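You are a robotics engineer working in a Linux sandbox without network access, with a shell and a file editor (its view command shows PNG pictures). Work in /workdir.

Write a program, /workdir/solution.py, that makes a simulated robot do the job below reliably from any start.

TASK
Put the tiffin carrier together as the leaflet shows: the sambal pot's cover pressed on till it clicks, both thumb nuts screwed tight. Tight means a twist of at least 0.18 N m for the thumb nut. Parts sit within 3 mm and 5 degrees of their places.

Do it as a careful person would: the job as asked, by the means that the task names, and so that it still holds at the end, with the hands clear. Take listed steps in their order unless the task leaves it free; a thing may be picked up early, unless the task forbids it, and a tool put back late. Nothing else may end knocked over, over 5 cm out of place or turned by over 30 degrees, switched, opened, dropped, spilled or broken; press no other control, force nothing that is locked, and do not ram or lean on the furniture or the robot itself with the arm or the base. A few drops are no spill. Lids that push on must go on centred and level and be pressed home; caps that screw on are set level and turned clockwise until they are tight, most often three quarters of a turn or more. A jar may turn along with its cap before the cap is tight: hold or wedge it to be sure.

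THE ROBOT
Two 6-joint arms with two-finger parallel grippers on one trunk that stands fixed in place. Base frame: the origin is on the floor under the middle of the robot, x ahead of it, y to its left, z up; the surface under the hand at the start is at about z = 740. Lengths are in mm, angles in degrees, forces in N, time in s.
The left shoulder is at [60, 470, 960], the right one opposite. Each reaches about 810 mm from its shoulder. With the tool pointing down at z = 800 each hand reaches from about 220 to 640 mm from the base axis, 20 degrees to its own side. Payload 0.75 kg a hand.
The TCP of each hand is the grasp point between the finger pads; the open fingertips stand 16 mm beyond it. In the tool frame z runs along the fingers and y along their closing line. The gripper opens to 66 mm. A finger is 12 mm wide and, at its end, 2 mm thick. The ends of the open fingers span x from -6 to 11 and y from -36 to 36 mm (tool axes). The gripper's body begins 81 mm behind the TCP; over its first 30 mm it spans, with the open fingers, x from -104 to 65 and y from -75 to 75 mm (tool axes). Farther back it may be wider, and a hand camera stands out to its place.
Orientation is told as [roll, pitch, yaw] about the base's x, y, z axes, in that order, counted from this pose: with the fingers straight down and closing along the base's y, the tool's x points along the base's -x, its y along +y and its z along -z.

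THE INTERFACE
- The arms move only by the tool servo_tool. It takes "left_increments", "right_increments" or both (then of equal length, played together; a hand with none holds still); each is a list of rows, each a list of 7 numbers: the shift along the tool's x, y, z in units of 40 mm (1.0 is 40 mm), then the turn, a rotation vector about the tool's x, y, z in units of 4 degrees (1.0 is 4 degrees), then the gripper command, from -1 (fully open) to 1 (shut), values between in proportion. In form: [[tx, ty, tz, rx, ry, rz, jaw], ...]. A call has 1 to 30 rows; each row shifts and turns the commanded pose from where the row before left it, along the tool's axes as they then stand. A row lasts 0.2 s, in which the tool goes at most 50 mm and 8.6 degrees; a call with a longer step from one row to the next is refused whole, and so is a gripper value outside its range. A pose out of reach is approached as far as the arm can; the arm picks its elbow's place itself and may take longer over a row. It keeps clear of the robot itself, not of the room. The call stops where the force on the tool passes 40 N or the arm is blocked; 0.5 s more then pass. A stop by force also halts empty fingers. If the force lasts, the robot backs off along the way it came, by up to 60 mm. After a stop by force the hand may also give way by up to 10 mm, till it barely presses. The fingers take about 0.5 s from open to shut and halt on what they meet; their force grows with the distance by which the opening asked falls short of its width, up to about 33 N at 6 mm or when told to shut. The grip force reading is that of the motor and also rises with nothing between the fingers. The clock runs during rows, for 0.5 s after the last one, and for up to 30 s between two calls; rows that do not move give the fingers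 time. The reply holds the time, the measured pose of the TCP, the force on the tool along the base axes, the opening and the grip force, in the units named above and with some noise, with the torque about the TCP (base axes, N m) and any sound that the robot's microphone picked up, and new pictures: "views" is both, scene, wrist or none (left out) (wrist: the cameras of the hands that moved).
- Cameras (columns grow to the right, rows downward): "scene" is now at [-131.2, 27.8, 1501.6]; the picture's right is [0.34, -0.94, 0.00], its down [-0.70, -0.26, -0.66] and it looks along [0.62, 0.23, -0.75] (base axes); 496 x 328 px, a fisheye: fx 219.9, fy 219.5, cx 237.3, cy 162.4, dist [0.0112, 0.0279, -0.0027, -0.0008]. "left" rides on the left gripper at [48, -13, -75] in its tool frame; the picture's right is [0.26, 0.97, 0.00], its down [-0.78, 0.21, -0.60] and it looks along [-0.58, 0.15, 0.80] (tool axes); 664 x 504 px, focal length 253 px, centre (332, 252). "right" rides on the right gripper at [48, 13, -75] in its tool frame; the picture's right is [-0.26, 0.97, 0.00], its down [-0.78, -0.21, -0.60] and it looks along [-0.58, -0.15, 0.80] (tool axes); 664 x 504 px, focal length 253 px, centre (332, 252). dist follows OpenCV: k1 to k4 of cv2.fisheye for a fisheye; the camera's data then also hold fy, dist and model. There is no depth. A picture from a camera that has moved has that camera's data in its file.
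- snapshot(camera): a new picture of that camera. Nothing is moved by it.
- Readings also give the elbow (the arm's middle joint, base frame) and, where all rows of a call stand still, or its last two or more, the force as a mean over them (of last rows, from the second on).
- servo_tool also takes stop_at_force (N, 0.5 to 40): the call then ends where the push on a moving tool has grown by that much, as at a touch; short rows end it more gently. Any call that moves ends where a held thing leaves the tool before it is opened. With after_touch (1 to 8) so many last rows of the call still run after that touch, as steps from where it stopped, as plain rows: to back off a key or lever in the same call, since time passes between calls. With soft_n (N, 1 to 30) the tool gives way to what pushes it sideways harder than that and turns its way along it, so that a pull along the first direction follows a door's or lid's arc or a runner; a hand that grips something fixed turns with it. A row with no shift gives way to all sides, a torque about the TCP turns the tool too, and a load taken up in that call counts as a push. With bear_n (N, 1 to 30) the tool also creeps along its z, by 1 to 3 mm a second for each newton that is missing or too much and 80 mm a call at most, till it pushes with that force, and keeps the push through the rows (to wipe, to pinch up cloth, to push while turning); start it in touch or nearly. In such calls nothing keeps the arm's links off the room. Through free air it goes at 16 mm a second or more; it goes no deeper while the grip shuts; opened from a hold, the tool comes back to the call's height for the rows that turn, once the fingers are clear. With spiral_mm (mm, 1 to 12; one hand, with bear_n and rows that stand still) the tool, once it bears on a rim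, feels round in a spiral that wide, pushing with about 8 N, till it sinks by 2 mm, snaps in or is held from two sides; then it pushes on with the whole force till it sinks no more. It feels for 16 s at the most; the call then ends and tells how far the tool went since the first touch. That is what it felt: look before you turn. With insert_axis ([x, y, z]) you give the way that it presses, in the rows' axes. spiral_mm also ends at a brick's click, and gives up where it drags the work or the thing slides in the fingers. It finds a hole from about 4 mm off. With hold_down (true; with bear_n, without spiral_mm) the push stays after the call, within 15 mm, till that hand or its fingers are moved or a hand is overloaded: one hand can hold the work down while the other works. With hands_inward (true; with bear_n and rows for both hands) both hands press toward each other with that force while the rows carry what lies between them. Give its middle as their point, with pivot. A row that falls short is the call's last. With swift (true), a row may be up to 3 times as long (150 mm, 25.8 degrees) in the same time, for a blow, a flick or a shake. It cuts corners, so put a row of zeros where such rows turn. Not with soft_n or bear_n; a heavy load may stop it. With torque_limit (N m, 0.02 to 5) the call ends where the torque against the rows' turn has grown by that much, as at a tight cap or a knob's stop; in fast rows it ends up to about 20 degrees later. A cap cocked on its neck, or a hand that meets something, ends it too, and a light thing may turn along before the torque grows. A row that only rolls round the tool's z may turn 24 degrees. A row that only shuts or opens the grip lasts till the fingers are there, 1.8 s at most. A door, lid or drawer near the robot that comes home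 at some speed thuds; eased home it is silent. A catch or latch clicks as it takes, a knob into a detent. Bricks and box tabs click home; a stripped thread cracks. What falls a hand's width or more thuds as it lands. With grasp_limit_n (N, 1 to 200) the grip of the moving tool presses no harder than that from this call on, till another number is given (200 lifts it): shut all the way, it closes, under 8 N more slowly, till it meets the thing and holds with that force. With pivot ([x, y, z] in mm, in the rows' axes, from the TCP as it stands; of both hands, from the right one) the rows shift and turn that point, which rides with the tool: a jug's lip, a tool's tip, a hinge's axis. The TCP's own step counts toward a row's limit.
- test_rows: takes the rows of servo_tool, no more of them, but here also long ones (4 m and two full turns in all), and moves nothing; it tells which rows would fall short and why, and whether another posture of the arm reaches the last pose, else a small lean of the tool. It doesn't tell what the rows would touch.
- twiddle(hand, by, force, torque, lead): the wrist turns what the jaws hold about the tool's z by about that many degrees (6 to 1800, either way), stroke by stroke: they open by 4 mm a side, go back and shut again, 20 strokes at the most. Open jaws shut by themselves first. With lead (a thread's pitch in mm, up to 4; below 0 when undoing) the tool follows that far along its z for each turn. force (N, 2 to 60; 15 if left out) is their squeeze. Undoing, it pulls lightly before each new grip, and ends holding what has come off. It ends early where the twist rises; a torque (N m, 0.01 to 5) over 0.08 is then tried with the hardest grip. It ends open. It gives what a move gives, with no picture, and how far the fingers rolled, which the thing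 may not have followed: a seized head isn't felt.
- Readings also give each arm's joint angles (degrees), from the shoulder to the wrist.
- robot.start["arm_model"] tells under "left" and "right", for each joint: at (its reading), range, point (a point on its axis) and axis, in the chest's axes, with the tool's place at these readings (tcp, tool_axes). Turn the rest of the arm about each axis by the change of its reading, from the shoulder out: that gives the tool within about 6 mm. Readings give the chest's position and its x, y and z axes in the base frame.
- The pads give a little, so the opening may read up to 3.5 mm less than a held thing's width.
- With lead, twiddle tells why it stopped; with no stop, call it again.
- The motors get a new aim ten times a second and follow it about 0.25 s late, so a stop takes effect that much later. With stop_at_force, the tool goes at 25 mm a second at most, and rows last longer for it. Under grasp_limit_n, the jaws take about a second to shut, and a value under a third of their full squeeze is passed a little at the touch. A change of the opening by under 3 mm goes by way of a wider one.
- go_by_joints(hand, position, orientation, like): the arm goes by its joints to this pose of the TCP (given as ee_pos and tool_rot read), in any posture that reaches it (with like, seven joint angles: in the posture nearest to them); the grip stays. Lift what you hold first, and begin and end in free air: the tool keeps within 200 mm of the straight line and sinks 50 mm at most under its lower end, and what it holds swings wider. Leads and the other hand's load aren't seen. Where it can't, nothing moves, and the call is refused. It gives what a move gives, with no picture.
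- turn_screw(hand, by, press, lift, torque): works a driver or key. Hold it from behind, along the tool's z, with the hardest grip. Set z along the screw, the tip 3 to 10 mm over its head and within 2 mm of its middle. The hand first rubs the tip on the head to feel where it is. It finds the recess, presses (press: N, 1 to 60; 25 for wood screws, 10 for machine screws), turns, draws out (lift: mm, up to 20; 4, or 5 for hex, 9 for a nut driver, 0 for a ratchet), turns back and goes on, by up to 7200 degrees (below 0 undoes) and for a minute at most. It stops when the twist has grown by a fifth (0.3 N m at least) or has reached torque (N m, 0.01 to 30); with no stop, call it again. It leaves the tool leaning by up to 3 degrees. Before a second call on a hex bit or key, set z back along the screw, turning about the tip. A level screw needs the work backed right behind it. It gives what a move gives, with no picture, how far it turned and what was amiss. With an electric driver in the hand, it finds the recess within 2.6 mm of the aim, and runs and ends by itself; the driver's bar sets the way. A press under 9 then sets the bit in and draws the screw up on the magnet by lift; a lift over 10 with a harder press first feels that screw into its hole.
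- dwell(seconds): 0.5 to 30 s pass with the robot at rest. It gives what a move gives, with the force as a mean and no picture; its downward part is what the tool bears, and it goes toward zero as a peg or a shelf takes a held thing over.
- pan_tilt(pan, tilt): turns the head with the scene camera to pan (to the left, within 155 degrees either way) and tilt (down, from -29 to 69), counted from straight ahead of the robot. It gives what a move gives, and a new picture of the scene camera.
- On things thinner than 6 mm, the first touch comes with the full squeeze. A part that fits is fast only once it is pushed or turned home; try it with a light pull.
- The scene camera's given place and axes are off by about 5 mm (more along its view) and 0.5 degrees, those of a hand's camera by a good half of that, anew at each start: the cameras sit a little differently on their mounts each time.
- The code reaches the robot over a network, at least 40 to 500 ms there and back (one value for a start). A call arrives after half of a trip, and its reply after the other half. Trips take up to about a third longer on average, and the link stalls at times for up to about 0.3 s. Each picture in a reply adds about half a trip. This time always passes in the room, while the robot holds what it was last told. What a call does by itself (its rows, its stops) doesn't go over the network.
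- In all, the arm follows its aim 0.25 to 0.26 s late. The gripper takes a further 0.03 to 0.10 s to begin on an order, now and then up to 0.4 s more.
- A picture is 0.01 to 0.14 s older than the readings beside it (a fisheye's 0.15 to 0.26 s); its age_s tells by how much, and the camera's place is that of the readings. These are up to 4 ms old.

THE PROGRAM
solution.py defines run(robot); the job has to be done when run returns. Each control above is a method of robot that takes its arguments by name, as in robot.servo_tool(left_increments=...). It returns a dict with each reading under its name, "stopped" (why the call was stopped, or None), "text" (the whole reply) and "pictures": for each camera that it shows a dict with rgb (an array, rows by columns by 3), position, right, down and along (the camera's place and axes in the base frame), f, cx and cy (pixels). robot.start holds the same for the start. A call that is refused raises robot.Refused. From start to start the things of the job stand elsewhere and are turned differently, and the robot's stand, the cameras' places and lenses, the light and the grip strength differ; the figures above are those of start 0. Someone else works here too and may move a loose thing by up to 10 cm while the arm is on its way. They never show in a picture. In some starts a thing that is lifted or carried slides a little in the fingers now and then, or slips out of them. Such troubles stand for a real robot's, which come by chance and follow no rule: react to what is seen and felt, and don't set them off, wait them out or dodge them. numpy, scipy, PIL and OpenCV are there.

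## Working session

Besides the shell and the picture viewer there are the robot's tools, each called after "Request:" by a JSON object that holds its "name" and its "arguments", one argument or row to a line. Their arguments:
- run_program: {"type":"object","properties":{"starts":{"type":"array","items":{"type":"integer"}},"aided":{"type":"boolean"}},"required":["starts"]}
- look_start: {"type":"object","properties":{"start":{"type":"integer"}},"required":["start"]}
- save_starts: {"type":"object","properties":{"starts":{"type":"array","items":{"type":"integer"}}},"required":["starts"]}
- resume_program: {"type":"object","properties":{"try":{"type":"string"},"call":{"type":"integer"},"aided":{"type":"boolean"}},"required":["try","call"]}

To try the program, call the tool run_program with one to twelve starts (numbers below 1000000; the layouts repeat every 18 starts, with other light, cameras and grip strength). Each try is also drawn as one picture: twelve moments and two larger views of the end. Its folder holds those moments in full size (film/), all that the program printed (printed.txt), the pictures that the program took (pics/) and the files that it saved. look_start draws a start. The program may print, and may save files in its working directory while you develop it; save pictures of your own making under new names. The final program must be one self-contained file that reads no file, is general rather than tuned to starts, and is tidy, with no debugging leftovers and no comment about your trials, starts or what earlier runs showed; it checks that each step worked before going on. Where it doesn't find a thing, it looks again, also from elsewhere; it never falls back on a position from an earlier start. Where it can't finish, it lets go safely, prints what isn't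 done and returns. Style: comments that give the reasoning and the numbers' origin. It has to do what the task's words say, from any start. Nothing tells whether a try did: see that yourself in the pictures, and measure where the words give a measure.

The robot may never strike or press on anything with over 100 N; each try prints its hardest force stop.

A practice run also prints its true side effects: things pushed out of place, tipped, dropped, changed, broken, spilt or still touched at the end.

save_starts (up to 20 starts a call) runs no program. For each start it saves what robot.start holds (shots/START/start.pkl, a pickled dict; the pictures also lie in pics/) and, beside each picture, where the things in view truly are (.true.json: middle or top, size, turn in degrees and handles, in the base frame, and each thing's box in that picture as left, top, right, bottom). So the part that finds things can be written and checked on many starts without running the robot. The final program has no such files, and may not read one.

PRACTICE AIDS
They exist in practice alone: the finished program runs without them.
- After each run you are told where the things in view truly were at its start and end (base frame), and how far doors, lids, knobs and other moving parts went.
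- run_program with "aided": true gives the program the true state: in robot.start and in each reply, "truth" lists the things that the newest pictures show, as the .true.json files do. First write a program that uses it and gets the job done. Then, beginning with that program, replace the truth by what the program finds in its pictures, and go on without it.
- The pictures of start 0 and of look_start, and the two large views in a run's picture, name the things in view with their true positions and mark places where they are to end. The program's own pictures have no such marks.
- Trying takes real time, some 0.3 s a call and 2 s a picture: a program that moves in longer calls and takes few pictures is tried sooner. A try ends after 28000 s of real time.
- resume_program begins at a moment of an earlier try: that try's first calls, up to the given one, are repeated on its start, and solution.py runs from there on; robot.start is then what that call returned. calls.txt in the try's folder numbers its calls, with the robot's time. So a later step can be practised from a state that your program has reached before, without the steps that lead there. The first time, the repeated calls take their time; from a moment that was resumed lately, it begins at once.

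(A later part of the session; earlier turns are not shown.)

```bash
cd /workdir && cat src/30_things.py
```

```text
# ----------------------------------------------------------------------------
# The things.  Each has its own axes: the origin in the middle of its foot, z up,
# x along its lugs or its length.  The sizes were measured in pictures taken
# from several sides with calibrated cameras.
#
# An outline is a list of edges; an edge is rows of: a point, the direction along
# the edge, the direction outward, and its shade (+1: lighter outside, -1: darker
# outside, 0: either).  Outlines depend on `eye`, the camera's place in those axes.
# ----------------------------------------------------------------------------

TABLE, TRAY_FLOOR = 740.0, 744.0
ROD_X, ROD_TOP = 69.0, 168.8
ROUND = 15   # degrees between the grasps that are tried on a round thing


def circle(radius, z, count, shade=0, x=0, arc=(0, 360)):
    angle = np.radians(arc[0] + (arc[1] - arc[0]) * (np.arange(count) + 0.5) / count)
    c, s, zero = np.cos(angle), np.sin(angle), np.zeros(count)
    return np.array([x + radius * c, radius * s, zero + z, -s, c, zero, c, s, zero, zero + shade]).T


def facing(edge, eye):
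    return np.sum((eye - edge[:, :3]) * edge[:, 6:9], axis=1) > 0


def near_half(edge, eye):
    return edge[facing(edge, eye)]


def band(radius, z_near, z_far, count, eye, shade=0):
    """The outline of a short upright band: at one height in front, at another behind."""
    edge = circle(radius, z_far, count, shade)
    edge[facing(edge, eye), 2] = z_near
    return edge


def stroke(a, b, count, outward=(0, 0, 1), shade=0):
    a, b = np.array(a, float), np.array(b, float)
    points = a + (b - a) * (np.arange(count)[:, None] + 0.5) / count
    return np.c_[points, np.tile([*unit(b - a), *outward, shade], (count, 1))]


def flanks(a, b, radius, count, eye, shade=0):
    """The two lines that bound a cylinder from a to b, as seen from the eye."""
    a, b = np.array(a, float), np.array(b, float)
    along = unit(b - a)
    toward = eye - a - along * ((eye - a) @ along)
    lean = min(radius / np.linalg.norm(toward), 0.99)
    across = np.sqrt(1 - lean ** 2) * np.cross(along, unit(toward))
    return np.vstack([stroke(a + radius * out, b + radius * out, count, out, shade)
                      for out in (lean * unit(toward) + across, lean * unit(toward) - across)])


def both_ends(edges):
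    """These edges and their twins, half a turn about z."""
    return [np.vstack([edge, edge * [-1, -1, 1, -1, -1, 1, -1, -1, 1, 1]]) for edge in edges]


def both_sides(edge):
    return np.vstack([edge, edge * [1, -1, 1, 1, -1, 1, 1, -1, 1, 1]])


def lug_eyes(z):
    return both_ends([circle(9.55, z, 16, 0, ROD_X, (-125, 125)), circle(3.97, z, 12, 0, ROD_X),
                      both_sides(stroke((56, 6.9, z), (61, 6.9, z), 2))])


def tier_outline(eye):
    """The dark blue band round the rim, the foot and flanks of the wall, the two eyes."""
    return [band(52.3, 51, 48.7, 60, eye, -1), band(55, 48.8, 51, 60, eye), near_half(circle(54.5, 5.8, 40), eye),
            flanks((0, 0, 10), (0, 0, 42), 54.5, 6, eye), *lug_eyes(47.4)]


def lid_outline(eye):
    return [circle(55.1, 9.1, 70, -1), near_half(circle(10.05, 9.4, 20, 1), eye),
            flanks((0, 0, 10), (0, 0, 23), 10.05, 4, eye, 1), *lug_eyes(10.5)]


def frame_outline(eye):
    lug = [both_sides(stroke((56, 10.6, 3.4), (79, 10.6, 3.4), 6, (0, 1, 0))),
           stroke((79.9, -9, 3.4), (79.9, 9, 3.4), 6, (1, 0, 0))]
    # The rods mirror what is round them; their threaded ends show better.
    rods = [edge for x in (ROD_X, -ROD_X) for edge in (
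        flanks((x, 0, 8), (x, 0, 152), 2.87, 20, eye), flanks((x, 0, 155), (x, 0, 167), 2.95, 8, eye),
        circle(2, 168.8, 10, 0, x), near_half(circle(2.95, 154.5, 8, 0, x), eye))]
    return [circle(51.85, 9.3, 50), circle(55, 9.3, 50), *both_ends(lug), *rods]


def handle_outline(eye):
    end = [circle(9.55, 5, 20, 0, ROD_X, (-125, 125)), circle(3.47, 5, 12, 1, ROD_X),
           both_sides(stroke((38, 7.9, 2.1), (60, 7.9, 2.1), 5, (0, 1, 0))),
           stroke((33.2, -7, 49.5), (33.2, 7, 49.5), 4, (1, 0, 0)),
           stroke((30.3, -7, 49.5), (30.3, 7, 49.5), 4, (-1, 0, 0)),
           both_sides(stroke((33.2, 7.7, 8), (33.2, 7.7, 46), 5, (0, 1, 0)))]
    return [flanks((-26, 0, 42), (26, 0, 42), 8.8, 14, eye), *both_ends(end)]


def half_line(mm, eye):
    """Half the width that a light line seems to have; from afar, blur makes it some 2.5 pixels wide."""
    return np.clip(np.linalg.norm(eye) / 200, mm / 2, 2)


def handle_side_outline(eye):
    """From the side, the grip shows and the edge of the strap."""
    y, half = 7.9 * np.sign(eye[1]), half_line(2.5, eye)
    strap = [edge for end, way in itertools.product((1, -1), repeat=2) for edge in (
        stroke((end * 31.75 + way * half, y, 6), (end * 31.75 + way * half, y, 32), 6, (way, 0, 0), -1),
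        stroke((end * 37, y, 1 + way * half), (end * 60, y, 1 + way * half), 5, (0, 0, way), -1))]
    return [flanks((-26, 0, 42), (26, 0, 42), 8.8, 14, eye), *strap]


def pot_outline(eye):
    half = half_line(1.86, eye)
    return [circle(21.17 - half, 30, 36, 1), circle(21.17 + half, 30, 36, -1), near_half(circle(21.9, 1.3, 24), eye),
            flanks((0, 0, 4), (0, 0, 26), 21.9, 4, eye)]


def cover_outline(eye):
    return [circle(25.1, 10.6, 48), near_half(circle(25, 0, 48), eye), flanks((0, 0, 1), (0, 0, 10), 25, 2, eye)]


def nut_outline(eye):
    return [circle(12.6, 15.8, 32), circle(3.07, 15.8, 12, 1), near_half(circle(12.55, 3.8, 24), eye),
            flanks((0, 0, 5), (0, 0, 14), 12.55, 4, eye)]


def nut_side_outline(eye):
    """From the side, either face may show, and the collar at the foot."""
    return [circle(12.55, 15.8, 28), circle(12.55, 3.8, 28), circle(6, 0, 14), circle(3.07, 15.8, 8, 1),
            circle(3.07, 0, 8, 1), flanks((0, 0, 5), (0, 0, 15), 12.55, 5, eye), flanks((0, 0, 0), (0, 0, 4), 6, 2, eye)]


def divider_outline(eye):
    """The plate's outline; its thickness shows on the side that is turned away."""
    front = 1.55 * np.sign(eye[1])
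    ends = [stroke((x, y, 4), (x, y, 33), 8, (x / 50.15, 0, 0)) for x in (50.15, -50.15)
            for y in [-front if eye[0] / x > 1 else front]]
    return [stroke((-47, -front, 37), (47, -front, 37), 20, (0, -front, 0)),
            stroke((-47, front, 37), (47, front, 37), 20, (0, front, 0)),
            stroke((-47, front, 0.4), (47, front, 0.4), 16, (0, 0, -1)), *ends]


def tray_outline(eye):
    """The near edges show at the foot, the far ones at the rim, which is 11 or 14 mm high."""
    edges = np.vstack(both_ends([stroke((150, -135, 12.5), (150, 135, 12.5), 20, (1, 0, 0), 1),
                                 stroke((-125, 160, 12.5), (125, 160, 12.5), 20, (0, 1, 0), 1)]))
    edges[facing(edges, eye), 2] = 0
    return [edges]


def leaflet_outline(eye):
    """The printed face, which leans back from its lower edge, the y axis."""
    return [stroke((0, -205, 0), (0, 205, 0), 40, (-1, 0, 0), -1),
            both_sides(stroke((2, 210, 5), (60, 210, 165), 14, (0, 1, 0), -1))]


def twice(*boxes):
    return [*boxes, *[(-x1, -x0, -y1, -y0, z0, z1) for x0, x1, y0, y1, z0, z1 in boxes]]


class Kind:
    """A shape.  Its body is rings (x, inner and outer radius, z from, z to), upright
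    on the x axis, and boxes (x, y and z, each from and to).  It looks the same after a turn
    by `period` degrees.  `plain` is the share of its outline that shows as edges at best."""

    def __init__(self, outline, rings=(), boxes=(), period=180, plain=1.0):
        self.outline, self.period, self.plain = outline, period, plain
        self.upright, self.rest = self, np.eye(4)   # see Fallen
        self.rings, self.boxes = np.reshape(rings, (-1, 5)), np.reshape(boxes, (-1, 6))
        # Points on the body for keeping the hands off it, closer together than a finger is wide.
        points = []
        for x, inner, outer, low, high in self.rings:
            for z in np.linspace(high, low, int((high - low) / 9) + 2):
                points.append(circle(outer, z, int(outer) + 3, x=x)[:, :3])
            points += [circle(r, high, int(r) + 1, x=x)[:, :3] for r in np.arange(inner, outer - 2, 12)]
        for box in self.boxes:
            ticks = [np.linspace(a, b, int((b - a) / 8) + 2) for a, b in box.reshape(3, 2)]
            points.append(list(itertools.product(*ticks)))
        self.points = np.vstack(points)
        self.radius, self.height = np.hypot(*self.points[:, :2].T).max(), self.points[:, 2].max()

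    def edges(self, eye):
        return np.vstack(self.outline(eye))

    def hides(self, points, eye, grow):
        """Which points the body, grown by so many mm, hides from the eye."""
        ray = eye - points + 1e-9
        low, high = self.boxes[:, None, ::2] - grow, self.boxes[:, None, 1::2] + grow
        a, b = (low - points) / ray, (high - points) / ray
        hidden = (np.minimum(a, b).max(2).clip(0) < np.maximum(a, b).min(2).clip(None, 1)).any(0)
        x, inner, outer, low, high = self.rings.T[:, :, None]
        a, b = (low - grow - points[:, 2]) / ray[:, 2], (high + grow - points[:, 2]) / ray[:, 2]
        enter, leave = np.minimum(a, b).clip(0), np.maximum(a, b).clip(None, 1)
        # Between those heights the ray's distance from the axis must pass through the ring's width.
        dx, dy = points[:, 0] - x, points[:, 1]
        closest = np.clip(-(dx * ray[:, 0] + dy * ray[:, 1]) / (ray[:, 0] ** 2 + ray[:, 1] ** 2), enter, leave)
        first, least, last = (np.hypot(dx + t * ray[:, 0], dy + t * ray[:, 1]) for t in (enter, closest, leave))
        return hidden | ((enter < leave) & (least < outer + grow) & (np.maximum(first, last) > inner - grow)).any(0)


class Fallen:
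    """The kind `upright` as it lies on its side, again with z up.  `rest` is its pose in
    these axes; the outline is given in the upright ones."""

    def __init__(self, upright, outline):
        self.upright, self.outline, self.period, self.plain = upright, outline, 360, 1.0
        self.rest = shift(0, upright.height / 2, upright.points[:, 1].max()) @ about(0, 90)
        self.points = apply(self.rest, upright.points)
        self.radius, self.height = np.hypot(*self.points[:, :2].T).max(), self.points[:, 2].max()

    def edges(self, eye):
        edges, turn = np.vstack(self.outline(apply(inverse(self.rest), eye))), self.rest[:3, :3]
        return np.c_[apply(self.rest, edges[:, :3]), edges[:, 3:6] @ turn.T, edges[:, 6:9] @ turn.T, edges[:, 9]]

    def hides(self, points, eye, grow):
        return self.upright.hides(apply(inverse(self.rest), points), apply(inverse(self.rest), eye), grow)


def lugs(low, high):
    return [(x, 4, 9.5, low, high) for x in (ROD_X, -ROD_X)], twice((55, 61, -6.9, 6.9, low, high))


def tier(rings=(), boxes=()):
    eyes, necks = lugs(43.5, 47.4)
    return Kind(tier_outline, [(0, 52.3, 54.5, 4, 51), (0, 0, 51.5, 0, 4), *eyes, *rings], [*necks, *boxes])


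FRAME = Kind(frame_outline,
             [(0, 51.85, 55, 0, 9.3), (0, 0, 52, 0, 3.6), (ROD_X, 0, 2.9, 3, 168), (-ROD_X, 0, 2.9, 3, 168)],
             twice((55, 79.9, -10.6, 10.6, 0, 3.4)))
SLOTTED_TIER = tier(boxes=twice((-5.3, 5.3, 43, 52, 4, 35)))
PLAIN_TIER = tier()
SEATED_TIER = tier(rings=[(0, 22.56, 26.2, 4, 12.1)])
LID = Kind(lid_outline, [(0, 0, 55, 0, 9.1), (0, 0, 10, 9, 25), *lugs(7, 10.5)[0]], lugs(7, 10.5)[1])
HANDLE = Kind(handle_outline, [(x, 3.5, 9.3, 0, 5) for x in (ROD_X, -ROD_X)],
              [(-30, 30, -6.2, 6.2, 35.8, 48.2), *twice((30.3, 33.2, -7.7, 7.7, 0, 49.5), (33, 60, -7.9, 7.9, 0, 2.1))])
# The pot mirrors what is round it, so one side of its rim often does not show.
POT = Kind(pot_outline, [(0, 20.2, 22, 1.3, 30), (0, 0, 20, 0, 2)], period=ROUND, plain=0.8)
COVER = Kind(cover_outline, [(0, 0, 25, 0, 10.6)], period=ROUND)
NUT = Kind(nut_outline, [(0, 3, 12.55, 3.8, 15.8), (0, 3, 6, 0, 4)], period=ROUND)
DIVIDER = Kind(divider_outline, boxes=[(-50.15, 50.15, -1.55, 1.55, 0.4, 37)])
# These three stand on a foot that is narrow enough to topple.
FALLEN = {kind: Fallen(kind, outline)
          for kind, outline in ((HANDLE, handle_side_outline), (DIVIDER, divider_outline), (NUT, nut_side_outline))}
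RACK = Kind(None, boxes=[(-30, 30, -9, 9, 0, 11)])   # the divider stands in it at first
# A tray is its rim, and the two low pegs that it may have at the back.
TRAY = Kind(tray_outline, boxes=[*twice((145, 150, -160, 160, 0, 14), (-150, 150, 155, 160, 0, 14)),
                                 (104, 110, 6, 12, 4, 9), (104, 110, -132, -126, 4, 9)])
LEAFLET = Kind(leaflet_outline, boxes=[(z * 0.364, z * 0.364 + 1, -210, 210, z, z + 1) for z in range(1, 266, 12)])


def twins(kind, T):
    """The poses in which a thing looks just as it does at T."""
    return [T @ about(2, angle) for angle in range(0, 360, kind.period)]


def nearest_twin(kind, T, like):
    return min(twins(kind, T), key=lambda twin: np.abs(twin - like)[:3, :3].sum())


class Thing:
    def __init__(self, name, kind):
        self.name, self.kind = name, kind
        self.stay = None       # where it is now; None while it is not found
        self.hints = []        # poses at which to look for it first, should it be lost
        self.holder = None     # the arm that holds it
        self.seat = None       # its pose in the frame's axes, once it is fitted
        self.is_snug = False   # for a nut: it has met the handle

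    @property
    def pose(self):
        return self.holder.tcp @ self.holder.grip if self.holder else self.stay.pose


class Stay:
    """A spell in which a thing stands still: its pose, and what is known of it without
    pictures.  That is `guess`, in the axes of the stay `base` if it rides on another thing,
    and `doubt`, given as standard deviations or as a covariance in its own axes."""

    def __init__(self, guess, doubt, base=None):
        self.base = base
        self.expect(guess, doubt)
        self.pose = self.expected.copy()

    def expect(self, guess, doubt):
        self.guess, self.doubt = guess.copy(), doubt if doubt.ndim == 2 else np.diag(doubt ** 2)

    @property
    def expected(self):
        return self.base.pose @ self.guess if self.base else self.guess


# ----------------------------------------------------------------------------
# The hand's body, in tool axes: blocks that taper from one rectangle (z, x from,
# x to, y from, y to) to another.  The task gives its span; the finer shape is
# from pictures of one hand taken by the other.
# ----------------------------------------------------------------------------

FINGER = [(16, -2, 10, 0, 2.5), (-35, -20, 24, 0, 24), (-48, -26, 33, 0, 27), (-76, -24, 30, 0, 27)]


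class Body:
    """Convex blocks, each as its corners and its six outward planes."""

    def __init__(self, blocks):
        self.corners = np.array([[(x, y, z) for z, x0, x1, y0, y1 in block for x in (x0, x1) for y in (y0, y1)]
                                 for block in blocks], float)
        a, b, c = (self.corners[:, k] for k in ([0, 4, 0, 2, 0, 1], [1, 5, 1, 3, 2, 3], [2, 6, 4, 6, 4, 5]))
        normals = unit(np.cross(b - a, c - a))
        self.normals = normals * np.sign(np.sum(normals * (a - self.corners.mean(1, keepdims=True)), 2, keepdims=True))
        self.offsets = np.sum(self.normals * a, 2, keepdims=True)

    def points(self):
        """A grid of points through each block, 20 mm apart at most."""
        grids = []
        for corners in self.corners:
            counts = (np.ptp(corners, axis=0) / 20).astype(int) + 2
            x, y, z = (np.c_[np.linspace(1, 0, n), np.linspace(0, 1, n)] for n in counts)
            grids.append(np.einsum("ai,bj,ck,ijkd->abcd", z, x, y, corners.reshape(2, 2, 2, 3)).reshape(-1, 3))
        return np.vstack(grids)

    def distance(self, points):
        """From each block to each point; a little too small off the corners."""
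        return (self.normals @ points.T - self.offsets).max(1)

    def hides(self, points, eye, grow):
        here = self.normals @ points.T - self.offsets - grow
        rate = self.normals @ (eye - points).T + 1e-9
        enter = np.where(rate < 0, -here / rate, 0).max(1).clip(0)
        leave = np.where(rate > 0, -here / rate, 1).min(1).clip(None, 1)
        return (enter < leave).any(0)


def block(x0, x1, y0, y1, z0, z1):
    return (z0, x0, x1, y0, y1), (z1, x0, x1, y0, y1)


def fingers(opening):
    return [[(z, x0, x1, side * (y0 + opening / 2), side * (y1 + opening / 2)) for z, x0, x1, y0, y1 in pair]
            for side in (1, -1) for pair in zip(FINGER, FINGER[1:])]


def hand_body(sign, opening):
    return Body(fingers(opening) + [
        block(-20, 26, -75, 75, -75, -103),                          # the fingers' rail
        block(-105, 34, -24, 24, -85, -140),                         # the motor and its bracket
        block(28, 64, -13 * sign - 12, -13 * sign + 12, -70, -95),   # the camera
        block(-42, 42, -42, 42, -130, -240)])                        # the wrist
```

```bash
cd /workdir && cat src/50_room.py
```

```text
# ----------------------------------------------------------------------------
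# Keeping clear, and getting about
# ----------------------------------------------------------------------------

PLATFORM = 185, 590, 840   # the front, the side and the top of the slab that the arms stand on
FOREARM_RADIUS = 55
ELBOW_ROOM = 15       # both arms stray, so they are kept so many mm farther from each other than from things


def beside_forearm(frame, points):
    """How far these points are from the forearm that begins at this frame."""
    x, y, z = apply(inverse(frame), points).T
    return np.sqrt((x - x.clip(0, FOREARM)) ** 2 + y ** 2 + z ** 2) - FOREARM_RADIUS


class Clearance:
    """Tells for joint angles how near the arm, and its load, come to anything else.

    `shapes` are pairs of a kind and a pose.  The `other` arm counts where it is, and with
    its hand rolled by each of the angles `rolls`."""

    def __init__(self, arm, opening, shapes, other=None, rolls=(0,)):
        self.arm, self.other, self.body = arm, other, hand_body(arm.sign, opening)
        self.points = np.vstack([apply(T, kind.points) for kind, T in shapes] + [np.zeros((1, 3))])
        self.load = apply(arm.grip, arm.held.kind.points[::2]) if arm.held else np.zeros((1, 3))
        # A wall may stand right beside the slab or the table, which ends 310 mm or more beyond a tray's middle.
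        self.wall = max([PLATFORM[1]] + [arm.sign * T[1, 3] + 290 for kind, T in shapes if kind is TRAY])
        if other:
            frames, hand = joint_frames(other.shoulder, other.q), hand_body(other.sign, max(other.width, other.opening))
            self.other_hand = np.vstack([apply(frames[-1] @ about(2, roll), hand.points) for roll in rolls])
            self.other_forearm = apply(frames[2], np.linspace((0, 0, 0), (FOREARM, 0, 0), 16))

    def tree(self):
        return cKDTree(self.points)

    def from_things(self, T):
        """How far the hand at T is from the shapes.  Its bulk is less well known than
        the fingers are, and swings wider, so it is taken as 5 mm larger."""
        local = apply(inverse(T), self.points)
        local = local[np.all(np.abs(local + [20, 0, 110]) < [130, 120, 170], axis=1)]
        gaps = self.body.distance(local).min(1, initial=45)
        return min(gaps[:-4].min(), gaps[-4:].min() - 5)

    def of_hand(self, T):
        """The hand's part, without the table."""
        x, y, z = apply(T, self.body.corners.reshape(-1, 3)).T
        from_robot = min(np.maximum(x - PLATFORM[0], z - PLATFORM[2]).min(), x.min() - 60)
        return min(self.from_things(T), from_robot, self.wall - np.abs(y).max())

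    def of_forearm(self, q):
        """The forearm's part.  Its elbow swings outward when the hand is drawn in."""
        elbow = joint_frames(self.arm.shoulder, q)[2]
        return min(beside_forearm(elbow, self.points[::3]).min(), self.wall - abs(elbow[1, 3]) - FOREARM_RADIUS)

    def between_arms(self, q):
        frames = joint_frames(self.arm.shoulder, q)
        if not self.other or np.linalg.norm(self.other_hand[0] - frames[-1][:3, 3]) > 600:
            return 40.0
        least = 40.0 + ELBOW_ROOM
        for points, girth in ((self.other_hand, 0), (self.other_forearm, FOREARM_RADIUS)):
            local = apply(inverse(frames[-1]), points)
            least = min(least, min(self.body.distance(local).min(), beside_forearm(frames[2], points).min()) - girth)
            if self.arm.held:
                least = min(least, cdist(local[::3], self.load[::3]).min() - girth - 5)
        return least - ELBOW_ROOM

    def __call__(self, q):
        frames = joint_frames(self.arm.shoulder, q)
        load = apply(frames[-1], self.load)
        x, y, z = np.vstack([apply(frames[-1], self.body.corners.reshape(-1, 3)), load]).T
        # The table lies below, and a wall stands behind it.
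        return min(self.of_hand(frames[-1]), self.tree.query(load, distance_upper_bound=40)[0].min(),
                   self.of_forearm(q), self.between_arms(q),
                   z.min() - TRAY_FLOOR, 820 - x.max(), self.wall - np.abs(y).max())

    def along(self, way, floor):
        """The least clearance on the way through these joint angles; the test ends below `floor`."""
        least = 40.0
        for a, b in zip(way, way[1:]):
            # A degree of each joint moves the hand by at most about so many mm.
            count = int(np.linalg.norm((b - a) * [11, 11, 8, 4, 4, 2]) / 18) + 1
            for k in range(count):
                least = min(least, self(a + (b - a) * (k + 1) / count))
                if least < floor:
                    return least
        return least


def raised(arm, q, height):
    """The joint angles for the same pose lifted to this height, and drawn in as far as that needs."""
    T = arm.tcp_at(q)
    T[2, 3] = max(T[2, 3], height)
    inward = unit((arm.shoulder - T[:3, 3]) * [1, 1, 0])
    found = (arm.reach(shift(*inward * mm) @ T) for mm in range(0, 200, 10))
    return next((q for q in found if q is not None), q)


def ways_between(arm, start, goal):
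    """Ways to the goal's joint angles, the short ones first: straight; lifted at one end or both;
    and with a step back along the fingers, or toward the arm's own side, at one end."""
    def asides(q):
        T = arm.tcp_at(q)
        found = map(arm.reach, (T @ shift(z=-70), shift(y=80 * arm.sign) @ T,
                                shift(x=-60, y=50 * arm.sign) @ T, shift(x=60) @ T))
        return [q for q in found if q is not None]

    yield [goal]
    for first, last in [(start, goal), *[(q, goal) for q in asides(start)], *[(start, q) for q in asides(goal)]]:
        for height in (860, 930, 1000, 1070):
            up, over = raised(arm, first, height), raised(arm, last, height)
            drawn_in = (up + over) / 2 + [0, -25, 20, 0, 5, 0]
            for middle in ([up], [over], [up, over], [up, drawn_in, over]):
                yield [first, *middle, last, goal]


def route(arm, goal, clearance):
    """Joint angles to pass on the way to the goal's: the shortest way that keeps 20 mm
    clear, or else the clearest.  None if every way comes too near to something."""
    if clearance(goal) < 0:
        return None
    enough = min(20, clearance(arm.q) - 1, clearance(goal) - 1)
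    best, most = None, min(8, enough - 3)
    for count, way in enumerate(ways_between(arm, arm.q, goal)):
        least = clearance.along([arm.q, *way], most)
        if least > most:
            best, most = way, least
        if most >= enough or best and count >= 16:   # steps aside are for need only
            break
    return best


# ----------------------------------------------------------------------------
# The room: the arms, the things, and the pictures that tell where they are
# ----------------------------------------------------------------------------

# This line of sight from a hand's camera (tool axes) passes well clear of the fingers.
SIGHT = unit(np.array([-0.27, 0, 0.96]))
CALIBRATED = spread(0.8, 0.25)   # how far a calibrated camera may be from where it is thought to be
PLAY = spread((0.6, 0.6, 0.4), (0.4, 0.4, 0.6))   # an eye is 1 mm wider than its rod all round


def standing(mm, degrees):
    """The doubt of a thing on a level floor: it may only shift and turn."""
    return spread((mm, mm, 0.3), (0.2, 0.2, degrees))


class Room:
    def __init__(self, robot, things):
        self.robot = robot
        self.arms = [Arm(robot, "left"), Arm(robot, "right")]
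        self.arms[0].other, self.arms[1].other = self.arms[::-1]
        self.things, self.pictures, self.belief = list(things), [], None
        self.front = None      # the x of the table's front edge
        self.site = None       # where the carrier is to be built
        self.frame, self.fitted = None, []   # the carrier as far as it is built
        self.rng = np.random.default_rng(0)
        self.failures = 0      # of the present step; with each, chance has more say in the choice of a grasp

    def known(self, *but):
        return [thing for thing in self.things if thing.stay and thing not in but]

    def shapes(self, *but):
        return [(thing.kind, thing.pose) for thing in self.known(*but)]

    def furniture(self):
        return [(thing.kind, thing.pose) for thing in self.known() if thing.kind in (TRAY, RACK, LEAFLET)]

    def top(self):
        """The carrier's uppermost tier or its lid, which shows well, in a list of one or none."""
        return [thing for thing in self.fitted if thing.kind.outline in (tier_outline, lid_outline)][-1:]

    def floor_at(self, place):
        for tray in self.known():
            if tray.kind is TRAY and np.all(np.abs(apply(inverse(tray.pose), (*place[:2], 0))[:2]) < (150, 160)):
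                return TRAY_FLOOR
        return TABLE

    def footing(self, kind, T, mm, degrees):
        """The guess and the doubt for a thing that rests at about T.  It stands level on the
        floor there, unless it is so near to a tray's rim that it may lean on it."""
        floor, points = self.floor_at(T[:3, 3]), apply(T, kind.points)
        leans = any(cdist(apply(tray.pose, TRAY.points), points).min() < 9
                    for tray in self.known() if tray.kind is TRAY)
        if leans or abs(T[2, 3] - floor) > 7 or tilt(T) > 4:
            return T, spread((mm, mm, 2), (1.5, 1.5, degrees))
        return shift(*T[:2, 3], floor) @ about(2, heading(T)), standing(mm, degrees)

    def clearance(self, arm):
        return Clearance(arm, max(arm.width, arm.opening), self.shapes(arm.held), arm.other)

    def travel(self, arm, goal):
        """Takes the arm to these joint angles, with the other one out of the way."""
        self.park(arm.other)
        way = route(arm, goal, self.clearance(arm))
        if way is None:
            raise Trouble(f"there is no clear way for the {arm.side} arm")
        arm.go(way)

    def make_way(self, arm, down, up):
        """Parks the other arm if it is near where this hand is about to go, straight down and up."""
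        clearance = Clearance(arm, max(arm.width, arm.opening) + 8, [], arm.other)
        way = [joints_for(arm.shoulder, shift(z=z) @ arm.tcp) for z in np.linspace(-down, up, 9)]
        if min(clearance.between_arms(q) for q in [arm.q, *way]) < 3:
            log('   MAKE WAY')
            self.park(arm.other)

    @staticmethod
    def parking(arm):
        """High over the arm's own corner of the table."""
        return shift(310, 400 * arm.sign, 1020) @ DOWN

    def is_parked(self, arm):
        return np.linalg.norm(arm.miss(self.parking(arm))[:3]) < 40

    def park(self, arm):
        if not self.is_parked(arm):
            way = route(arm, joints_for(arm.shoulder, self.parking(arm)), self.clearance(arm))
            if way is None:
                raise Trouble(f"there is no clear way back for the {arm.side} arm")
            arm.go(way)

    def renew(self, thing, T, doubt):
        """The thing has moved or may have, so earlier pictures no longer tell where it is."""
        thing.stay = Stay(T, doubt)

    def stir(self, mm=1.0, degrees=0.7):
        """The carrier has been touched and may have slid by about so much."""
        frame = self.frame
        self.renew(frame, shift(*frame.pose[:2, 3], TABLE) @ about(2, heading(frame.pose)), standing(mm, degrees))
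        for thing in self.fitted:
            thing.stay = Stay(thing.seat, PLAY, frame.stay)

    def adjust(self, *fresh, rounds=1):
        pictures = [picture for picture in self.pictures if picture.sightings]
        # The first pictures, from all over the table, and the latest are enough for the calibration.
        pictures = list(dict.fromkeys([*pictures[:26], *pictures[-36:], *fresh]))
        return [Adjustment(self.arms, pictures, [thing.stay for thing in self.known()]) for _ in range(rounds)][-1]

    def photograph(self, arm):
        picture = Picture(arm, self.robot.snapshot(camera=arm.side)["pictures"][arm.side], self.arms)
        self.pictures.append(picture)
        return picture

    def sight(self, picture, thing):
        """Fits the thing's outline where it should be, and failing that in a wider round."""
        if thing.holder:
            thing.holder.grip = inverse(thing.holder.tcp) @ thing.stay.pose
        doubt = self.adjust(picture).doubt(picture, thing.stay) + np.diag(spread(0.2, 0.1) ** 2)
        for wider in (1.5, 4):
            record(self, picture, thing, doubt * wider ** 2)
            sighting = best_sighting(picture, thing.kind, thing.stay.pose, doubt * wider ** 2,
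                                     self.known(thing), self.rng)
            log('   look', self.pictures.index(picture), picture.arm.side, thing.name, 'match %.2f share %.2f' % (sighting.match, sighting.share), to_twist(inverse(thing.stay.pose) @ sighting.pose) * [1, 1, 1, 57, 57, 57] if sighting.match else '', 'sd %.1f' % np.sqrt(np.trace(doubt[:3, :3])))
            if sighting.is_good:
                sighting.stay = thing.stay
                picture.sightings.append(sighting)
                return True
        return False

    def look(self, arm, things):
        """Takes a picture and returns those of the things that are found in it."""
        picture = self.photograph(arm)
        found = [thing for thing in things if self.sight(picture, thing)]
        self.belief = self.adjust(rounds=3)
        for thing in things:
            if thing.holder:
                thing.holder.grip = inverse(thing.holder.tcp) @ thing.stay.pose
        keep(self, picture, things, found)
        picture.shelve()
        return found

    def viewpoints(self, arm, point):
        """Joint angles, drawn by lot, from which the arm's camera has this point before it."""
        toward = point - arm.shoulder
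        facing_it, clearance = about(2, np.degrees(np.arctan2(toward[1], toward[0]))), self.clearance(arm)
        for lean, side, yaw, far in self.rng.uniform((-5, -45, -170, 115), (70, 45, 170, 270), (600, 4)):
            turn = (facing_it @ about(1, -lean) @ about(0, side) @ about(2, yaw) @ DOWN)[:3, :3]
            q = arm.reach(pose(turn, point - turn @ (arm.mount[:3, 3] + far * SIGHT)), 3)
            if q is not None and clearance(q) > 15:
                yield q

    def measure(self, thing, bases, points, within, movers, views=1):
        """Looks till it is known within so many mm how these points of the thing (its axes)
        lie to the last of `bases`; the other bases help to find that one.

        Each time the view is taken that promises most.  The arms `movers` go where they
        are needed.  The thing has to show in at least so many `views`."""
        pair, seen, still = [thing, *bases[-1:]], [], list(self.arms)
        places = apply(thing.pose, points)
        # How each point shifts with a twist of either part; its height matters only half as much.
        moves = np.array([np.hstack([sign * adjoint(shift(*-place) @ part.pose)[:3]
                                     for part, sign in zip(pair, (1, -1))]) for place in places]) * [[1], [1], [0.5]]

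        def blur(covariance):
            return np.sqrt(np.einsum("kij,jl,kil->k", moves, covariance, moves).max())

        def promise(arm, q):
            view = View(arm, q - arm.offset, self.arms)
            weights = block_diag(*[view.foresee(part, self.known(part)) for part in pair])
            camera = np.vstack([adjoint(inverse(part.pose) @ view.camera) for part in pair]) * CALIBRATED
            gain = covariance @ weights.T
            noise = np.eye(len(weights)) + weights @ (covariance + camera @ camera.T) @ weights.T
            # Going somewhere has to be worth a sixth of the error, and more if it is far.
            effort = np.abs(q - arm.q).sum()
            return blur(covariance - gain @ np.linalg.solve(noise, gain.T)) * (1 + 0.15 * (effort > 0) + effort / 2500)

        self.belief = self.adjust()
        for _ in range(views + 5):
            covariance = self.belief.covariance(*[part.stay for part in pair])
            if blur(covariance) < within and seen.count(thing) >= views and pair[-1] in seen:
                log('  measured blur %.2f' % blur(covariance), *[truth(self, part) for part in pair])
                return
            choices = [(promise(arm, arm.q), arm, arm.q) for arm in still]
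            if not choices or min(choice[0] for choice in choices) > min(within, 0.9 * blur(covariance)):
                choices += [(promise(arm, q), arm, q) for arm in movers
                            for q in itertools.islice(self.viewpoints(arm, places.mean(0)), 40)]
            for _, arm, q in sorted(choices, key=lambda choice: choice[0])[:6]:
                way = route(arm, q, self.clearance(arm)) if np.any(q != arm.q) else []
                if way is not None:
                    log('   view', arm.side, 'blur %.2f' % blur(covariance), 'moves' if way else 'stays')
                    arm.go(way)
                    seen += self.look(arm, [*bases, thing])
                    still = [other for other in still if other is not arm]
                    break
        unseen = [part for part in pair if part not in seen]
        if unseen or blur(self.belief.covariance(*[part.stay for part in pair])) > 2 * within:
            raise Trouble(f"the {(unseen or pair[-1:])[0].name} is not to be seen where it should be")
```

```bash
cd /workdir && sed -n 1,215p src/40_vision.py; cat /tmp/offlib.py /tmp/o2.py; cat dev/faults.py
```

```text
# ----------------------------------------------------------------------------
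# Seeing: outlines are fitted to the edges in the hand cameras' pictures
# ----------------------------------------------------------------------------


def sample(image, places):
    """The image's values at these (column, row) places, an array of three axes."""
    return cv2.remap(image, places.astype(np.float32), None, cv2.INTER_LINEAR, borderMode=cv2.BORDER_REPLICATE)


def doubled(v):
    """Directions at twice their angle: the two sides of a thin line then add up."""
    return np.stack([v[..., 0] ** 2 - v[..., 1] ** 2, 2 * v[..., 0] * v[..., 1]], -1)


ODDNESS = 0.004   # a pose five standard deviations from the guess must match a tenth better
FEWEST = 12       # a fit needs so many points of the outline: twice as many as it has unknowns


class View:
    """What a hand's camera has before it at these joint readings."""

    def __init__(self, arm, reading, arms):
        self.arm, self.reading = arm, reading
        self.slip = np.zeros(6)  # what the calibration leaves over, in camera axes
        self.screens = [(other, other.reading.copy(), hand_body(other.sign, other.width))
                        for other in arms if other is not arm]
        self.fingers = Body(fingers(arm.width))

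    @property
    def camera(self):
        return self.arm.tcp_at(self.reading + self.arm.offset) @ self.arm.mount @ from_twist(self.slip)

    def project(self, points):
        """Pixels for points in camera axes."""
        return self.arm.middle + self.arm.focal * points[..., :2] / np.maximum(points[..., 2:], 1)

    def shows(self, points, others):
        """Which points (base axes) lie in the picture, not behind a hand or one of `others`."""
        camera = self.camera
        eye, local = camera[:3, 3], apply(inverse(camera), points)
        pixels = self.project(local)
        free = (local[:, 2] > 15) & np.all((pixels > 4) & (pixels < self.arm.size - 5), axis=1)
        bodies = [(camera @ inverse(self.arm.mount), self.fingers, 0.5)]
        bodies += [(arm.tcp_at(reading + arm.offset), body, 1) for arm, reading, body in self.screens]
        rays = unit(points - eye)
        for other in others:
            # Only things near a line of sight are worth the full test.
            toward = other.pose[:3, 3] - eye
            if np.any(toward @ toward - (rays @ toward) ** 2 < other.kind.radius ** 2 + other.kind.height ** 2):
                bodies.append((other.pose, other.kind, 0.5))
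        for T, body, grow in bodies:
            if free.any():
                back = inverse(T)
                free[free] = ~body.hides(apply(back, points[free]), apply(back, eye), grow)
        return free

    def edges_of(self, kind, T, others):
        """The outline's points that can be seen with the thing at T, and their share of it."""
        eye = apply(inverse(T), self.camera[:3, 3])
        edges = kind.edges(eye)
        edges = edges[~kind.hides(edges[:, :3], eye, -0.6)]
        free = self.shows(apply(T, edges[:, :3]), others)
        return edges[free], free.sum() / max(len(free), 1)

    def trace(self, edges, seen):
        """For edge points of a thing at `seen` (camera axes): their pixels, the normals
        there, and how the pixels move with a twist of the thing in its own axes."""
        points = apply(seen, edges[:, :3])
        lens = np.zeros((len(edges), 2, 3))
        lens[:, 0, 0] = lens[:, 1, 1] = 1
        lens[:, :, 2] = -points[:, :2] / points[:, 2:]
        lens = lens @ seen[:3, :3] * (self.arm.focal / points[:, 2])[:, None, None]
        along, outward = (np.einsum("nij,nj->ni", lens, edges[:, k:k + 3]) for k in (3, 6))
        normals = unit(along)[:, ::-1] * [1, -1]
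        normals *= np.where(np.sum(normals * outward, 1, keepdims=True) < 0, -1, 1)
        return self.project(points), normals, np.concatenate([lens, np.cross(edges[:, None, :3], lens)], 2)

    def tempered(self, rows, kind, seen):
        """Sums up a fit's rows (a twist's six columns first) in six rows, and weakens them:
        blur and the model's own errors shift whole edges by some 0.1 pixels or mm,
        which no number of points averages out.  That tells most on the distance."""
        rows, eye = np.linalg.qr(rows, mode="r")[:6], inverse(seen)[:3, 3]
        bias = np.hypot(0.07, 0.1 * np.linalg.norm(eye) / self.arm.focal)
        floor = np.diag(np.r_[[0.6 * bias] * 3, [bias / kind.radius] * 3] ** 2)
        floor[:3, :3] += np.outer(eye, eye) * (bias / kind.radius) ** 2
        return np.linalg.solve(np.linalg.cholesky(np.eye(6) + rows[:, :6] @ floor @ rows[:, :6].T), rows)

    def foresee(self, thing, others):
        """The weights that a Sighting of the thing would have, with edges found to a pixel."""
        edges, _ = self.edges_of(thing.kind, thing.pose, others)
        if len(edges) < 2 * FEWEST:
            return np.zeros((6, 6))
        seen = inverse(self.camera) @ thing.pose
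        _, normals, moves = self.trace(edges, seen)
        return self.tempered(np.einsum("ni,nij->nj", normals, moves), thing.kind, seen)


@functools.lru_cache(maxsize=4)
def developed(picture):
    """The picture evenly exposed, with the shadows lifted and the grain smoothed."""
    bright = np.percentile(picture.rgb[::4, ::4].max(2), 80)
    return cv2.GaussianBlur(190 * (picture.rgb.astype(np.float32) / np.float32(bright)) ** 0.8, (0, 0), 0.7)


@functools.lru_cache(maxsize=2)
def blurred(picture):
    """The picture's edge directions at full, half, quarter and eighth size."""
    levels = [doubled(picture.slopes)]
    for _ in range(3):
        levels.append(1.5 * cv2.pyrDown(levels[-1]))
    return levels


class Picture(View):
    def __init__(self, arm, data, arms):
        super().__init__(arm, joints_for(arm.shoulder, camera_pose(data) @ inverse(arm.told_mount)), arms)
        self.rgb, self.sightings = np.asarray(data["rgb"]), []
        # The direction of each pixel's edge, toward the light side; short where it is faint.
        soft = cv2.GaussianBlur(developed(self), (0, 0), 1.0)
        both = np.stack([cv2.Sobel(soft, -1, 1, 0), cv2.Sobel(soft, -1, 0, 1)], 3) / 8
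        strongest = np.take_along_axis(both, (both ** 2).sum(3).argmax(2)[:, :, None, None], 2)[:, :, 0]
        self.slopes = strongest / np.sqrt((strongest ** 2).sum(2, keepdims=True) + 2.5 ** 2)

    def shelve(self):
        """Frees the pixels; the sightings are all that is needed later."""
        self.rgb = self.slopes = None

    def agreement(self, pixels, normals, shades, blur=0):
        """Up to 1: how well the picture's edges run with the outline's, within 2 ** blur pixels."""
        if not blur:
            cosine = np.sum(sample(self.slopes, pixels) * normals, -1)
            return np.where(cosine * shades < 0, 0, cosine ** 2)
        return np.sum(sample(blurred(self)[blur], pixels / 2 ** blur) * doubled(normals), -1).clip(-0.2, 1)

    def nearest_edges(self, pixels, normals, shades, reach):
        """How far along each normal the best edge within `reach` pixels lies, and its contrast."""
        steps = np.arange(-reach - 1, reach + 1.01, 0.5)
        line = pixels[:, None] + steps[:, None] * normals[:, None]
        profile = sum(sample(developed(self), line + k * normals[:, None, ::-1] * [1, -1]) for k in (-1, 0, 1)) / 3
        change = profile[:, 2:] - profile[:, :-2]
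        contrast = np.where(shades[:, None] * change.sum(2) < 0, 0, np.linalg.norm(change, axis=2))
        left, peak, right = contrast[:, :-2], contrast[:, 1:-1], contrast[:, 2:]
        merit = np.sqrt(peak) * ((peak > left) & (peak >= right)) * np.exp(-0.5 * (steps[2:-2] / reach) ** 2)
        best = np.arange(len(pixels)), merit.argmax(1)
        left, peak, right = left[best], peak[best], right[best]
        between = np.clip(0.5 * (left - right) / (left - 2 * peak + right - 1e-9), -1, 1)
        return steps[2:-2][best[1]] + 0.5 * between, peak * (merit[best] > 0)


def hunt(picture, kind, T, doubt, others, rng):
    """The pose within the doubt (a covariance, own axes) whose outline lies best on edges.

    A swarm of poses is bred from its best members, first on blurred edges, then on sharper ones."""
    edges, _ = picture.edges_of(kind, T, others)
    if len(edges) < FEWEST:
        return T
    edges, seen = edges[::len(edges) // 110 + 1], inverse(picture.camera) @ T
    _, normals, moves = picture.trace(edges, seen)
    slopes, belief = np.einsum("ni,nij->nj", normals, moves), np.linalg.inv(doubt)
    stiffness = slopes.T @ slopes / len(slopes)   # a twist's mean square shift of the edges
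    coarsest = int(np.clip(np.log2(np.sqrt(np.sum(stiffness * doubt)) / 1.5), 0, 3))
    swarm = rng.standard_normal((600, 6)) @ np.linalg.cholesky(doubt).T * rng.uniform(0, 1.5, (600, 1))
    for blur in np.repeat(np.arange(coarsest, -1, -1), 3):
        turns = seen[:3, :3] @ Rotation.from_rotvec(swarm[:, 3:]).as_matrix()
        pixels = picture.project(edges[:, :3] @ turns.transpose(0, 2, 1) + apply(seen, swarm[:, :3])[:, None])
        oddness = ODDNESS * np.sum(swarm @ belief * swarm, 1)
        merit = picture.agreement(pixels, normals, edges[:, 9], blur).mean(1) - oddness
        best = swarm[np.argsort(-merit)[:24]]
        step = np.linalg.cholesky(np.linalg.inv(6 * stiffness / 4 ** blur + 4 * belief))
        jitter = rng.standard_normal((240, 6)) @ step.T * rng.uniform(0.3, 2, (240, 1))
        swarm = np.vstack([best, np.repeat(best, 10, axis=0) + jitter])
    return T @ from_twist(best[0])


class Sighting:
    """One thing's outline fitted in one picture, beginning at the pose `start`.

    `seen` is its pose in camera axes.  A further twist of it in its own axes has
    the misfit `weights @ twist - target`, in standard deviations.  `match` is the
    share of the outline in view that lies on an edge, `share` how much is in view."""

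    def __init__(self, picture, kind, start, guess, doubt, others):
        self.picture, self.pose, self.match, self.merit = picture, start, 0.0, -np.inf
        camera, belief = picture.camera, np.linalg.inv(doubt)
        for turn, reach in enumerate((2.5, 2, 1.5, 1.5)):
            if turn % 2 == 0:
                edges, self.share = picture.edges_of(kind, self.pose, others)
            if len(edges) < FEWEST:
                return
            self.seen, away = inverse(camera) @ self.pose, to_twist(inverse(guess) @ self.pose)
            pixels, normals, moves = picture.trace(edges, self.seen)
            gaps, contrast = picture.nearest_edges(pixels, normals, edges[:, 9], reach)
            slopes, twist = np.einsum("ni,nij->nj", normals, moves), np.zeros(6)
            for k in range(4):
                # A clear edge is found to about 0.3 pixels; stray ones count for less and less.
                trust = np.clip(contrast / 12, 0, 1) * (contrast > 2.5) / 0.3 ** 2
                trust /= 1 + ((gaps - slopes @ twist) / max(0.3, reach / (2 + k))) ** 2
                twist = np.linalg.solve(slopes.T * trust @ slopes + belief, slopes.T * trust @ gaps - belief @ away)
            self.pose = self.pose @ from_twist(twist)
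        aligned = picture.agreement((pixels + gaps[:, None] * normals)[None], normals, 0)[0] > 0.3
        # Close to the lens the model's own errors of 0.2 mm are more than a pixel.
        near = np.maximum(0.75, 0.25 * np.linalg.norm(moves[:, 0, :3], axis=1))
        self.hits = (np.abs(gaps - slopes @ twist) < near) & (contrast > 2.5) & aligned
        self.match = min(self.hits.mean() / kind.plain, 1)
        self.merit = self.match - ODDNESS * (away + twist) @ belief @ (away + twist)
        rows = picture.tempered(np.c_[slopes, gaps] * np.sqrt(trust)[:, None], kind, self.seen)
        self.weights, self.target = rows[:, :6], rows[:, 6]
        self.stay, self.misfit = None, None

    @property
    def is_good(self):
        return self.match > 0.55 and self.merit > 0.45
import sys,os,glob,json,pickle,time,builtins,warnings; sys.path.insert(0,'/workdir/dev'); os.environ['OPENBLAS_NUM_THREADS']='1'
import build; os.chdir('/tmp/off'); exec(build.source()+open('/workdir/dev/aid.py').read())
keep=record=lambda *a:None; truth=lambda *a:''; VERB=[0]
def log(*a):
    if VERB[0]: print(*a)
class R: pass
def files(st): return sorted([(int(os.path.basename(f).split('_')[0]),f) for f in glob.glob(f'/workdir/runs/026_start{st}/pics/*.png') if '/000_' not in f])
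def pic(room,f):
    arm=room.arms['right' in os.path.basename(f)]; arm.other.reading=joints_for(arm.other.shoulder,room.parking(arm.other)); arm.width=66
    return Picture(arm,dict(json.load(open(f[:-4]+'.json')),rgb=cv2.imread(f)[...,::-1].copy()),room.arms)
def setup(st,frame_at,other_nut):
    r=R(); r.start=pickle.load(open(f'/workdir/shots/{st}/start.pkl','rb'))
    names=dict(green=SLOTTED_TIER,yellow=PLAIN_TIER,pink=SEATED_TIER,lid=LID,frame=FRAME,handle=HANDLE,nut=NUT,nut2=NUT)
    th={k:Thing(k,v) for k,v in names.items()}; room=Room(r,list(th.values())); F=files(st); cache=f'/tmp/off/cal{st}.pkl'
    if not os.path.exists(cache):
        P=[pic(room,f) for n,f in F[:14]]; room.pictures+=P; calibrate(room,P); find_furniture(room,Plan(P,3))
        for n,f in F[14:24]:
            p=pic(room,f); room.pictures.append(p)
            for t in room.known():
                if t.kind in (*TINTS,LID): room.sight(p,t)
            room.adjust(rounds=3)
        find_furniture(room,Plan(P,3))
        pickle.dump(([(a.offset,a.mount) for a in room.arms],room.front,[(t.kind is TRAY,t.pose) for t in room.known() if t.kind in (TRAY,LEAFLET)]),open(cache,'wb'))
    cal,front,fur=pickle.load(open(cache,'rb')); th={k:Thing(k,v) for k,v in names.items()}; room=Room(r,list(th.values())); room.front=front
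    for a,(o,m) in zip(room.arms,cal): a.offset,a.mount=o,m
    for tr,T in fur: room.things.append(Thing('f',TRAY if tr else LEAFLET)); room.renew(room.things[-1],T,standing(1,1))
    room.frame=th['frame']; room.renew(room.frame,shift(*frame_at[:2],740)@about(2,frame_at[2]),standing(1,1))
    for k,z in (('green',4),('yellow',50),('pink',96),('lid',141.5),('handle',153.5)): th[k].seat=shift(z=z); room.fitted.append(th[k])
    room.stir(); room.renew(th['nut2'],shift(*other_nut),standing(1,1)); return room,th,F
def surveys(F,after):
    F=[(n,f) for n,f in F if n>after]; out=[]; k=0
    s=''.join('R' if 'right' in os.path.basename(f) else 'L' for n,f in F)
    for m in re.finditer('L{6,7}R{6,7}',s): out.append([f for n,f in F[m.start():m.end()]])
    return out
CASES={81:((330,-3,-146),(459,-213,744),600,(524,70,753)),75:((331,2,-142),(276,-40,899),970,(632,120,753))}
def zoom(P,kind,T,others=(),size=200,pad=10):
    u=P.project(apply(inverse(P.camera)@T,kind.points)); c=u.mean(0); h=np.ptp(u,axis=0).max()/2+pad; S=size/2/h
    im=cv2.warpAffine(np.clip(developed(P),0,255).astype(np.uint8),np.array([[S,0,size/2-S*c[0]],[0,S,size/2-S*c[1]]]),(size,size),flags=cv2.INTER_CUBIC); raw=im.copy()
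    e,_=P.edges_of(kind,T,list(others))
    for x in (P.project(apply(inverse(P.camera)@T,e[:,:3]))-c)*S+size/2: cv2.circle(im,tuple(int(v) for v in np.round(x*16)),18,(0,255,255),-1,cv2.LINE_AA,4)
    return np.vstack([raw[::-1,::-1],im[::-1,::-1]])[...,::-1]
exec(open('/tmp/offlib.py').read())
st=int(sys.argv[1]); fa,on,after,at=CASES[st]; room,th,F=setup(st,fa,on); S=surveys(F,after); VERB[0]=1
K=FALLEN[NUT]; rows=[]; doubt=np.diag(spread((2.5,2.5,3),(1.5,1.5,7))**2)
for fs in S[:12:3]:
    P=[pic(room,f) for f in fs]; t=time.time(); C=list(itertools.islice(Plan(P,2.5).brassy(room.known()),4)); print('t',time.time()-t)
    c=min(C,key=lambda c:np.linalg.norm(c-at[:2])); M={}; t=time.time()
    for a in range(0,360,20):
        T=shift(*c,740)@about(2,a); V=clearest(P,K,T,room.known(),4); ss=[best_sighting(v,K,T,doubt,room.known(),room.rng) for v in V]; M[a]=(np.mean([s.merit for s in ss]),V,ss)
    print(' '.join('%d:%.2f'%(a,m[0]) for a,m in M.items()),'up %.2f'%np.mean([best_sighting(v,NUT,shift(*c,740),doubt,room.known(),room.rng).merit for v in V]),time.time()-t)
    _,V,ss=max(M.values(),key=lambda m:m[0]); rows.append(np.hstack([zoom(v,K,s.pose,size=150) for v,s in zip(V,ss)]+[np.zeros((300,150,3),np.uint8)]*(4-len(V))))
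cv2.imwrite(f'/tmp/off/z{st}.png',np.vstack(rows))
# ---- development only: faults made on purpose, to test the recoveries ----
FRAMES=[(485,-21),(489,-38),(496,44),(458,-64),(431,-37),(453,127),(455,-40),(492,24),(369,-22),(413,-20),(451,9),(448,24),(379,-41),(366,72),(460,-53),(593,-46),(427,59),(455,110)]
def state(room,*keys):
    return [(t['name'],t['centre'],t['yaw'],t['tilt']) for t in room.robot.truth.values() if any(t['name'].endswith(k) for k in keys)]
def drop(room,thing,height,roll=0,aside=0):
    way=choose_grasp(room,thing,thing.pose,thing.pose,HOVER,room.arms)
    if not way: log('DROP no grasp',thing.name); return
    arm,grasp=way; pick(room,arm,thing,grasp); rest=room.floor_at(thing.pose[:3,3]); room.park(arm.other)
    for r in (roll,-roll):
        T=level(thing.pose); T[2,3]=rest+height; T=T@shift(0,aside,0)@about(0,r)@inverse(arm.grip)
        if arm.reach(T) is not None and Clearance(arm,arm.width,room.shapes(thing)).of_hand(T)>3: break
    arm.steer(T,touching=True); arm.let_go(); arm.set_opening(min(grasp.width+12,OPEN)); arm.steer(shift(z=60)@arm.tcp,touching=True); arm.set_opening(OPEN)
    thing.stay.pose=shift(*thing.pose[:2,3],rest)@about(2,heading(thing.pose))
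    room.robot.snapshot(camera=arm.side); room.robot.snapshot(camera='scene')
    log('DROPPED',thing.name,height,roll,'at',thing.pose[:3,3],state(room,thing.name))
def shove(room,dx,dy,turn):
    site,before=room.site,room.frame.pose.copy()
    others=cKDTree(np.vstack([apply(T,k.points) for k,T in room.shapes(room.frame,*room.fitted)]))
    room.site=max((shift(*about(2,a)[:2,:2]@(dx,dy))@site@about(2,turn) for a in range(-60,61,10)),key=lambda T:min(25,*[others.query(apply(from_twist(to_twist(T@inverse(site))*f)@site,FRAME.points[::3]))[0].min() for f in (.5,1)]))
    log('SHOVE to',room.site[:3,3],heading(room.site)); draw_back(room); room.site=site
    room.robot.snapshot(camera='scene'); log('SHOVED',state(room,'frame','tier'))
    room.frame.stay.pose=before; room.stir()
PLANS={ # layout: (steps to do, {step: fault})
 3:('H',0),0:('H',1),12:('H',1),
 1:('D',(60,0,0)),8:('D',(25,0,0)),5:('D',(30,40,40)),11:('D',(30,40,-40)),
 2:('C',(3,90,0,15)),9:('C',(6,95,0,-20)),4:('C',(10,85,0,10)),
 7:('D',(45,0,0)),14:('H',0)}
_attempt2=attempt; STEP=[0]; PLAN_=[None]
class Over(BaseException): pass
def attempt(room,task,needs,action):
    k=STEP[0]; STEP[0]+=1; mode,arg=PLAN_[0]; th=lambda key:named(room,key)[0]
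    def once(fault,then):
        def act():
            if not room.failures:
                fault(); raise Trouble('made on purpose')
            then()
        return act
    def finish():
        withdraw(room); rng=np.random.default_rng(len(room.pictures))
        for thing in [t for t in room.known(room.frame,*room.fitted) if t.kind in (NUT,POT,COVER,LID)]+[t for t in room.known(*room.fitted) if t.kind in TINTS][:1]:
            try: drop(room,thing,int(rng.uniform(15,70)))
            except Trouble: log('TROUBLE drop',traceback.format_exc(-3)); withdraw(room)
        raise Over
    if mode=='H' and k==2:
        h=th('handle'); j=on_rods(h,room.frame,153.5,0)
        def go():
            arm,goal=fetch(room,h,j.goal(),j.shown+20,room.arms); j.turn_like(goal); log('FETCHED',truth(room,h)); carry(room,arm,j.goal(j.shown+15)); study(room,arm,[room.frame],j.points,1); log('CARRIED',truth(room,h)); put_away(room,arm)
        _attempt2(room,'handle test',[h],once(lambda:drop(room,h,*((60,0) if not arg else (18,45))),go)); finish()
    if mode=='D' and k==3:
        _attempt2(room,task,needs,once(lambda:drop(room,th('divider'),*arg),action)); finish()
    if mode=='C' and k==arg[0]:
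        r=_attempt2(room,task,needs,once(lambda:shove(room,*arg[1:]),action if k<10 else lambda:None))
        if k<6: finish()
        raise Over
    if mode=='C' and k==12: raise Over
    if mode=='N' and k==12: raise Over
    return _attempt2(room,task,needs,action)
def run(robot):
    spy=Spy(robot); f=next((t['centre'][:2] for t in spy.truth.values() if t['name']=='tiffin frame'),None) or FORCE
    n=int(np.linalg.norm(np.subtract(FRAMES,f),axis=1).argmin()); PLAN_[0]=PLANS[n]; log('PLAN',n,PLANS[n])
    with contextlib.suppress(Over): _run(spy)
```

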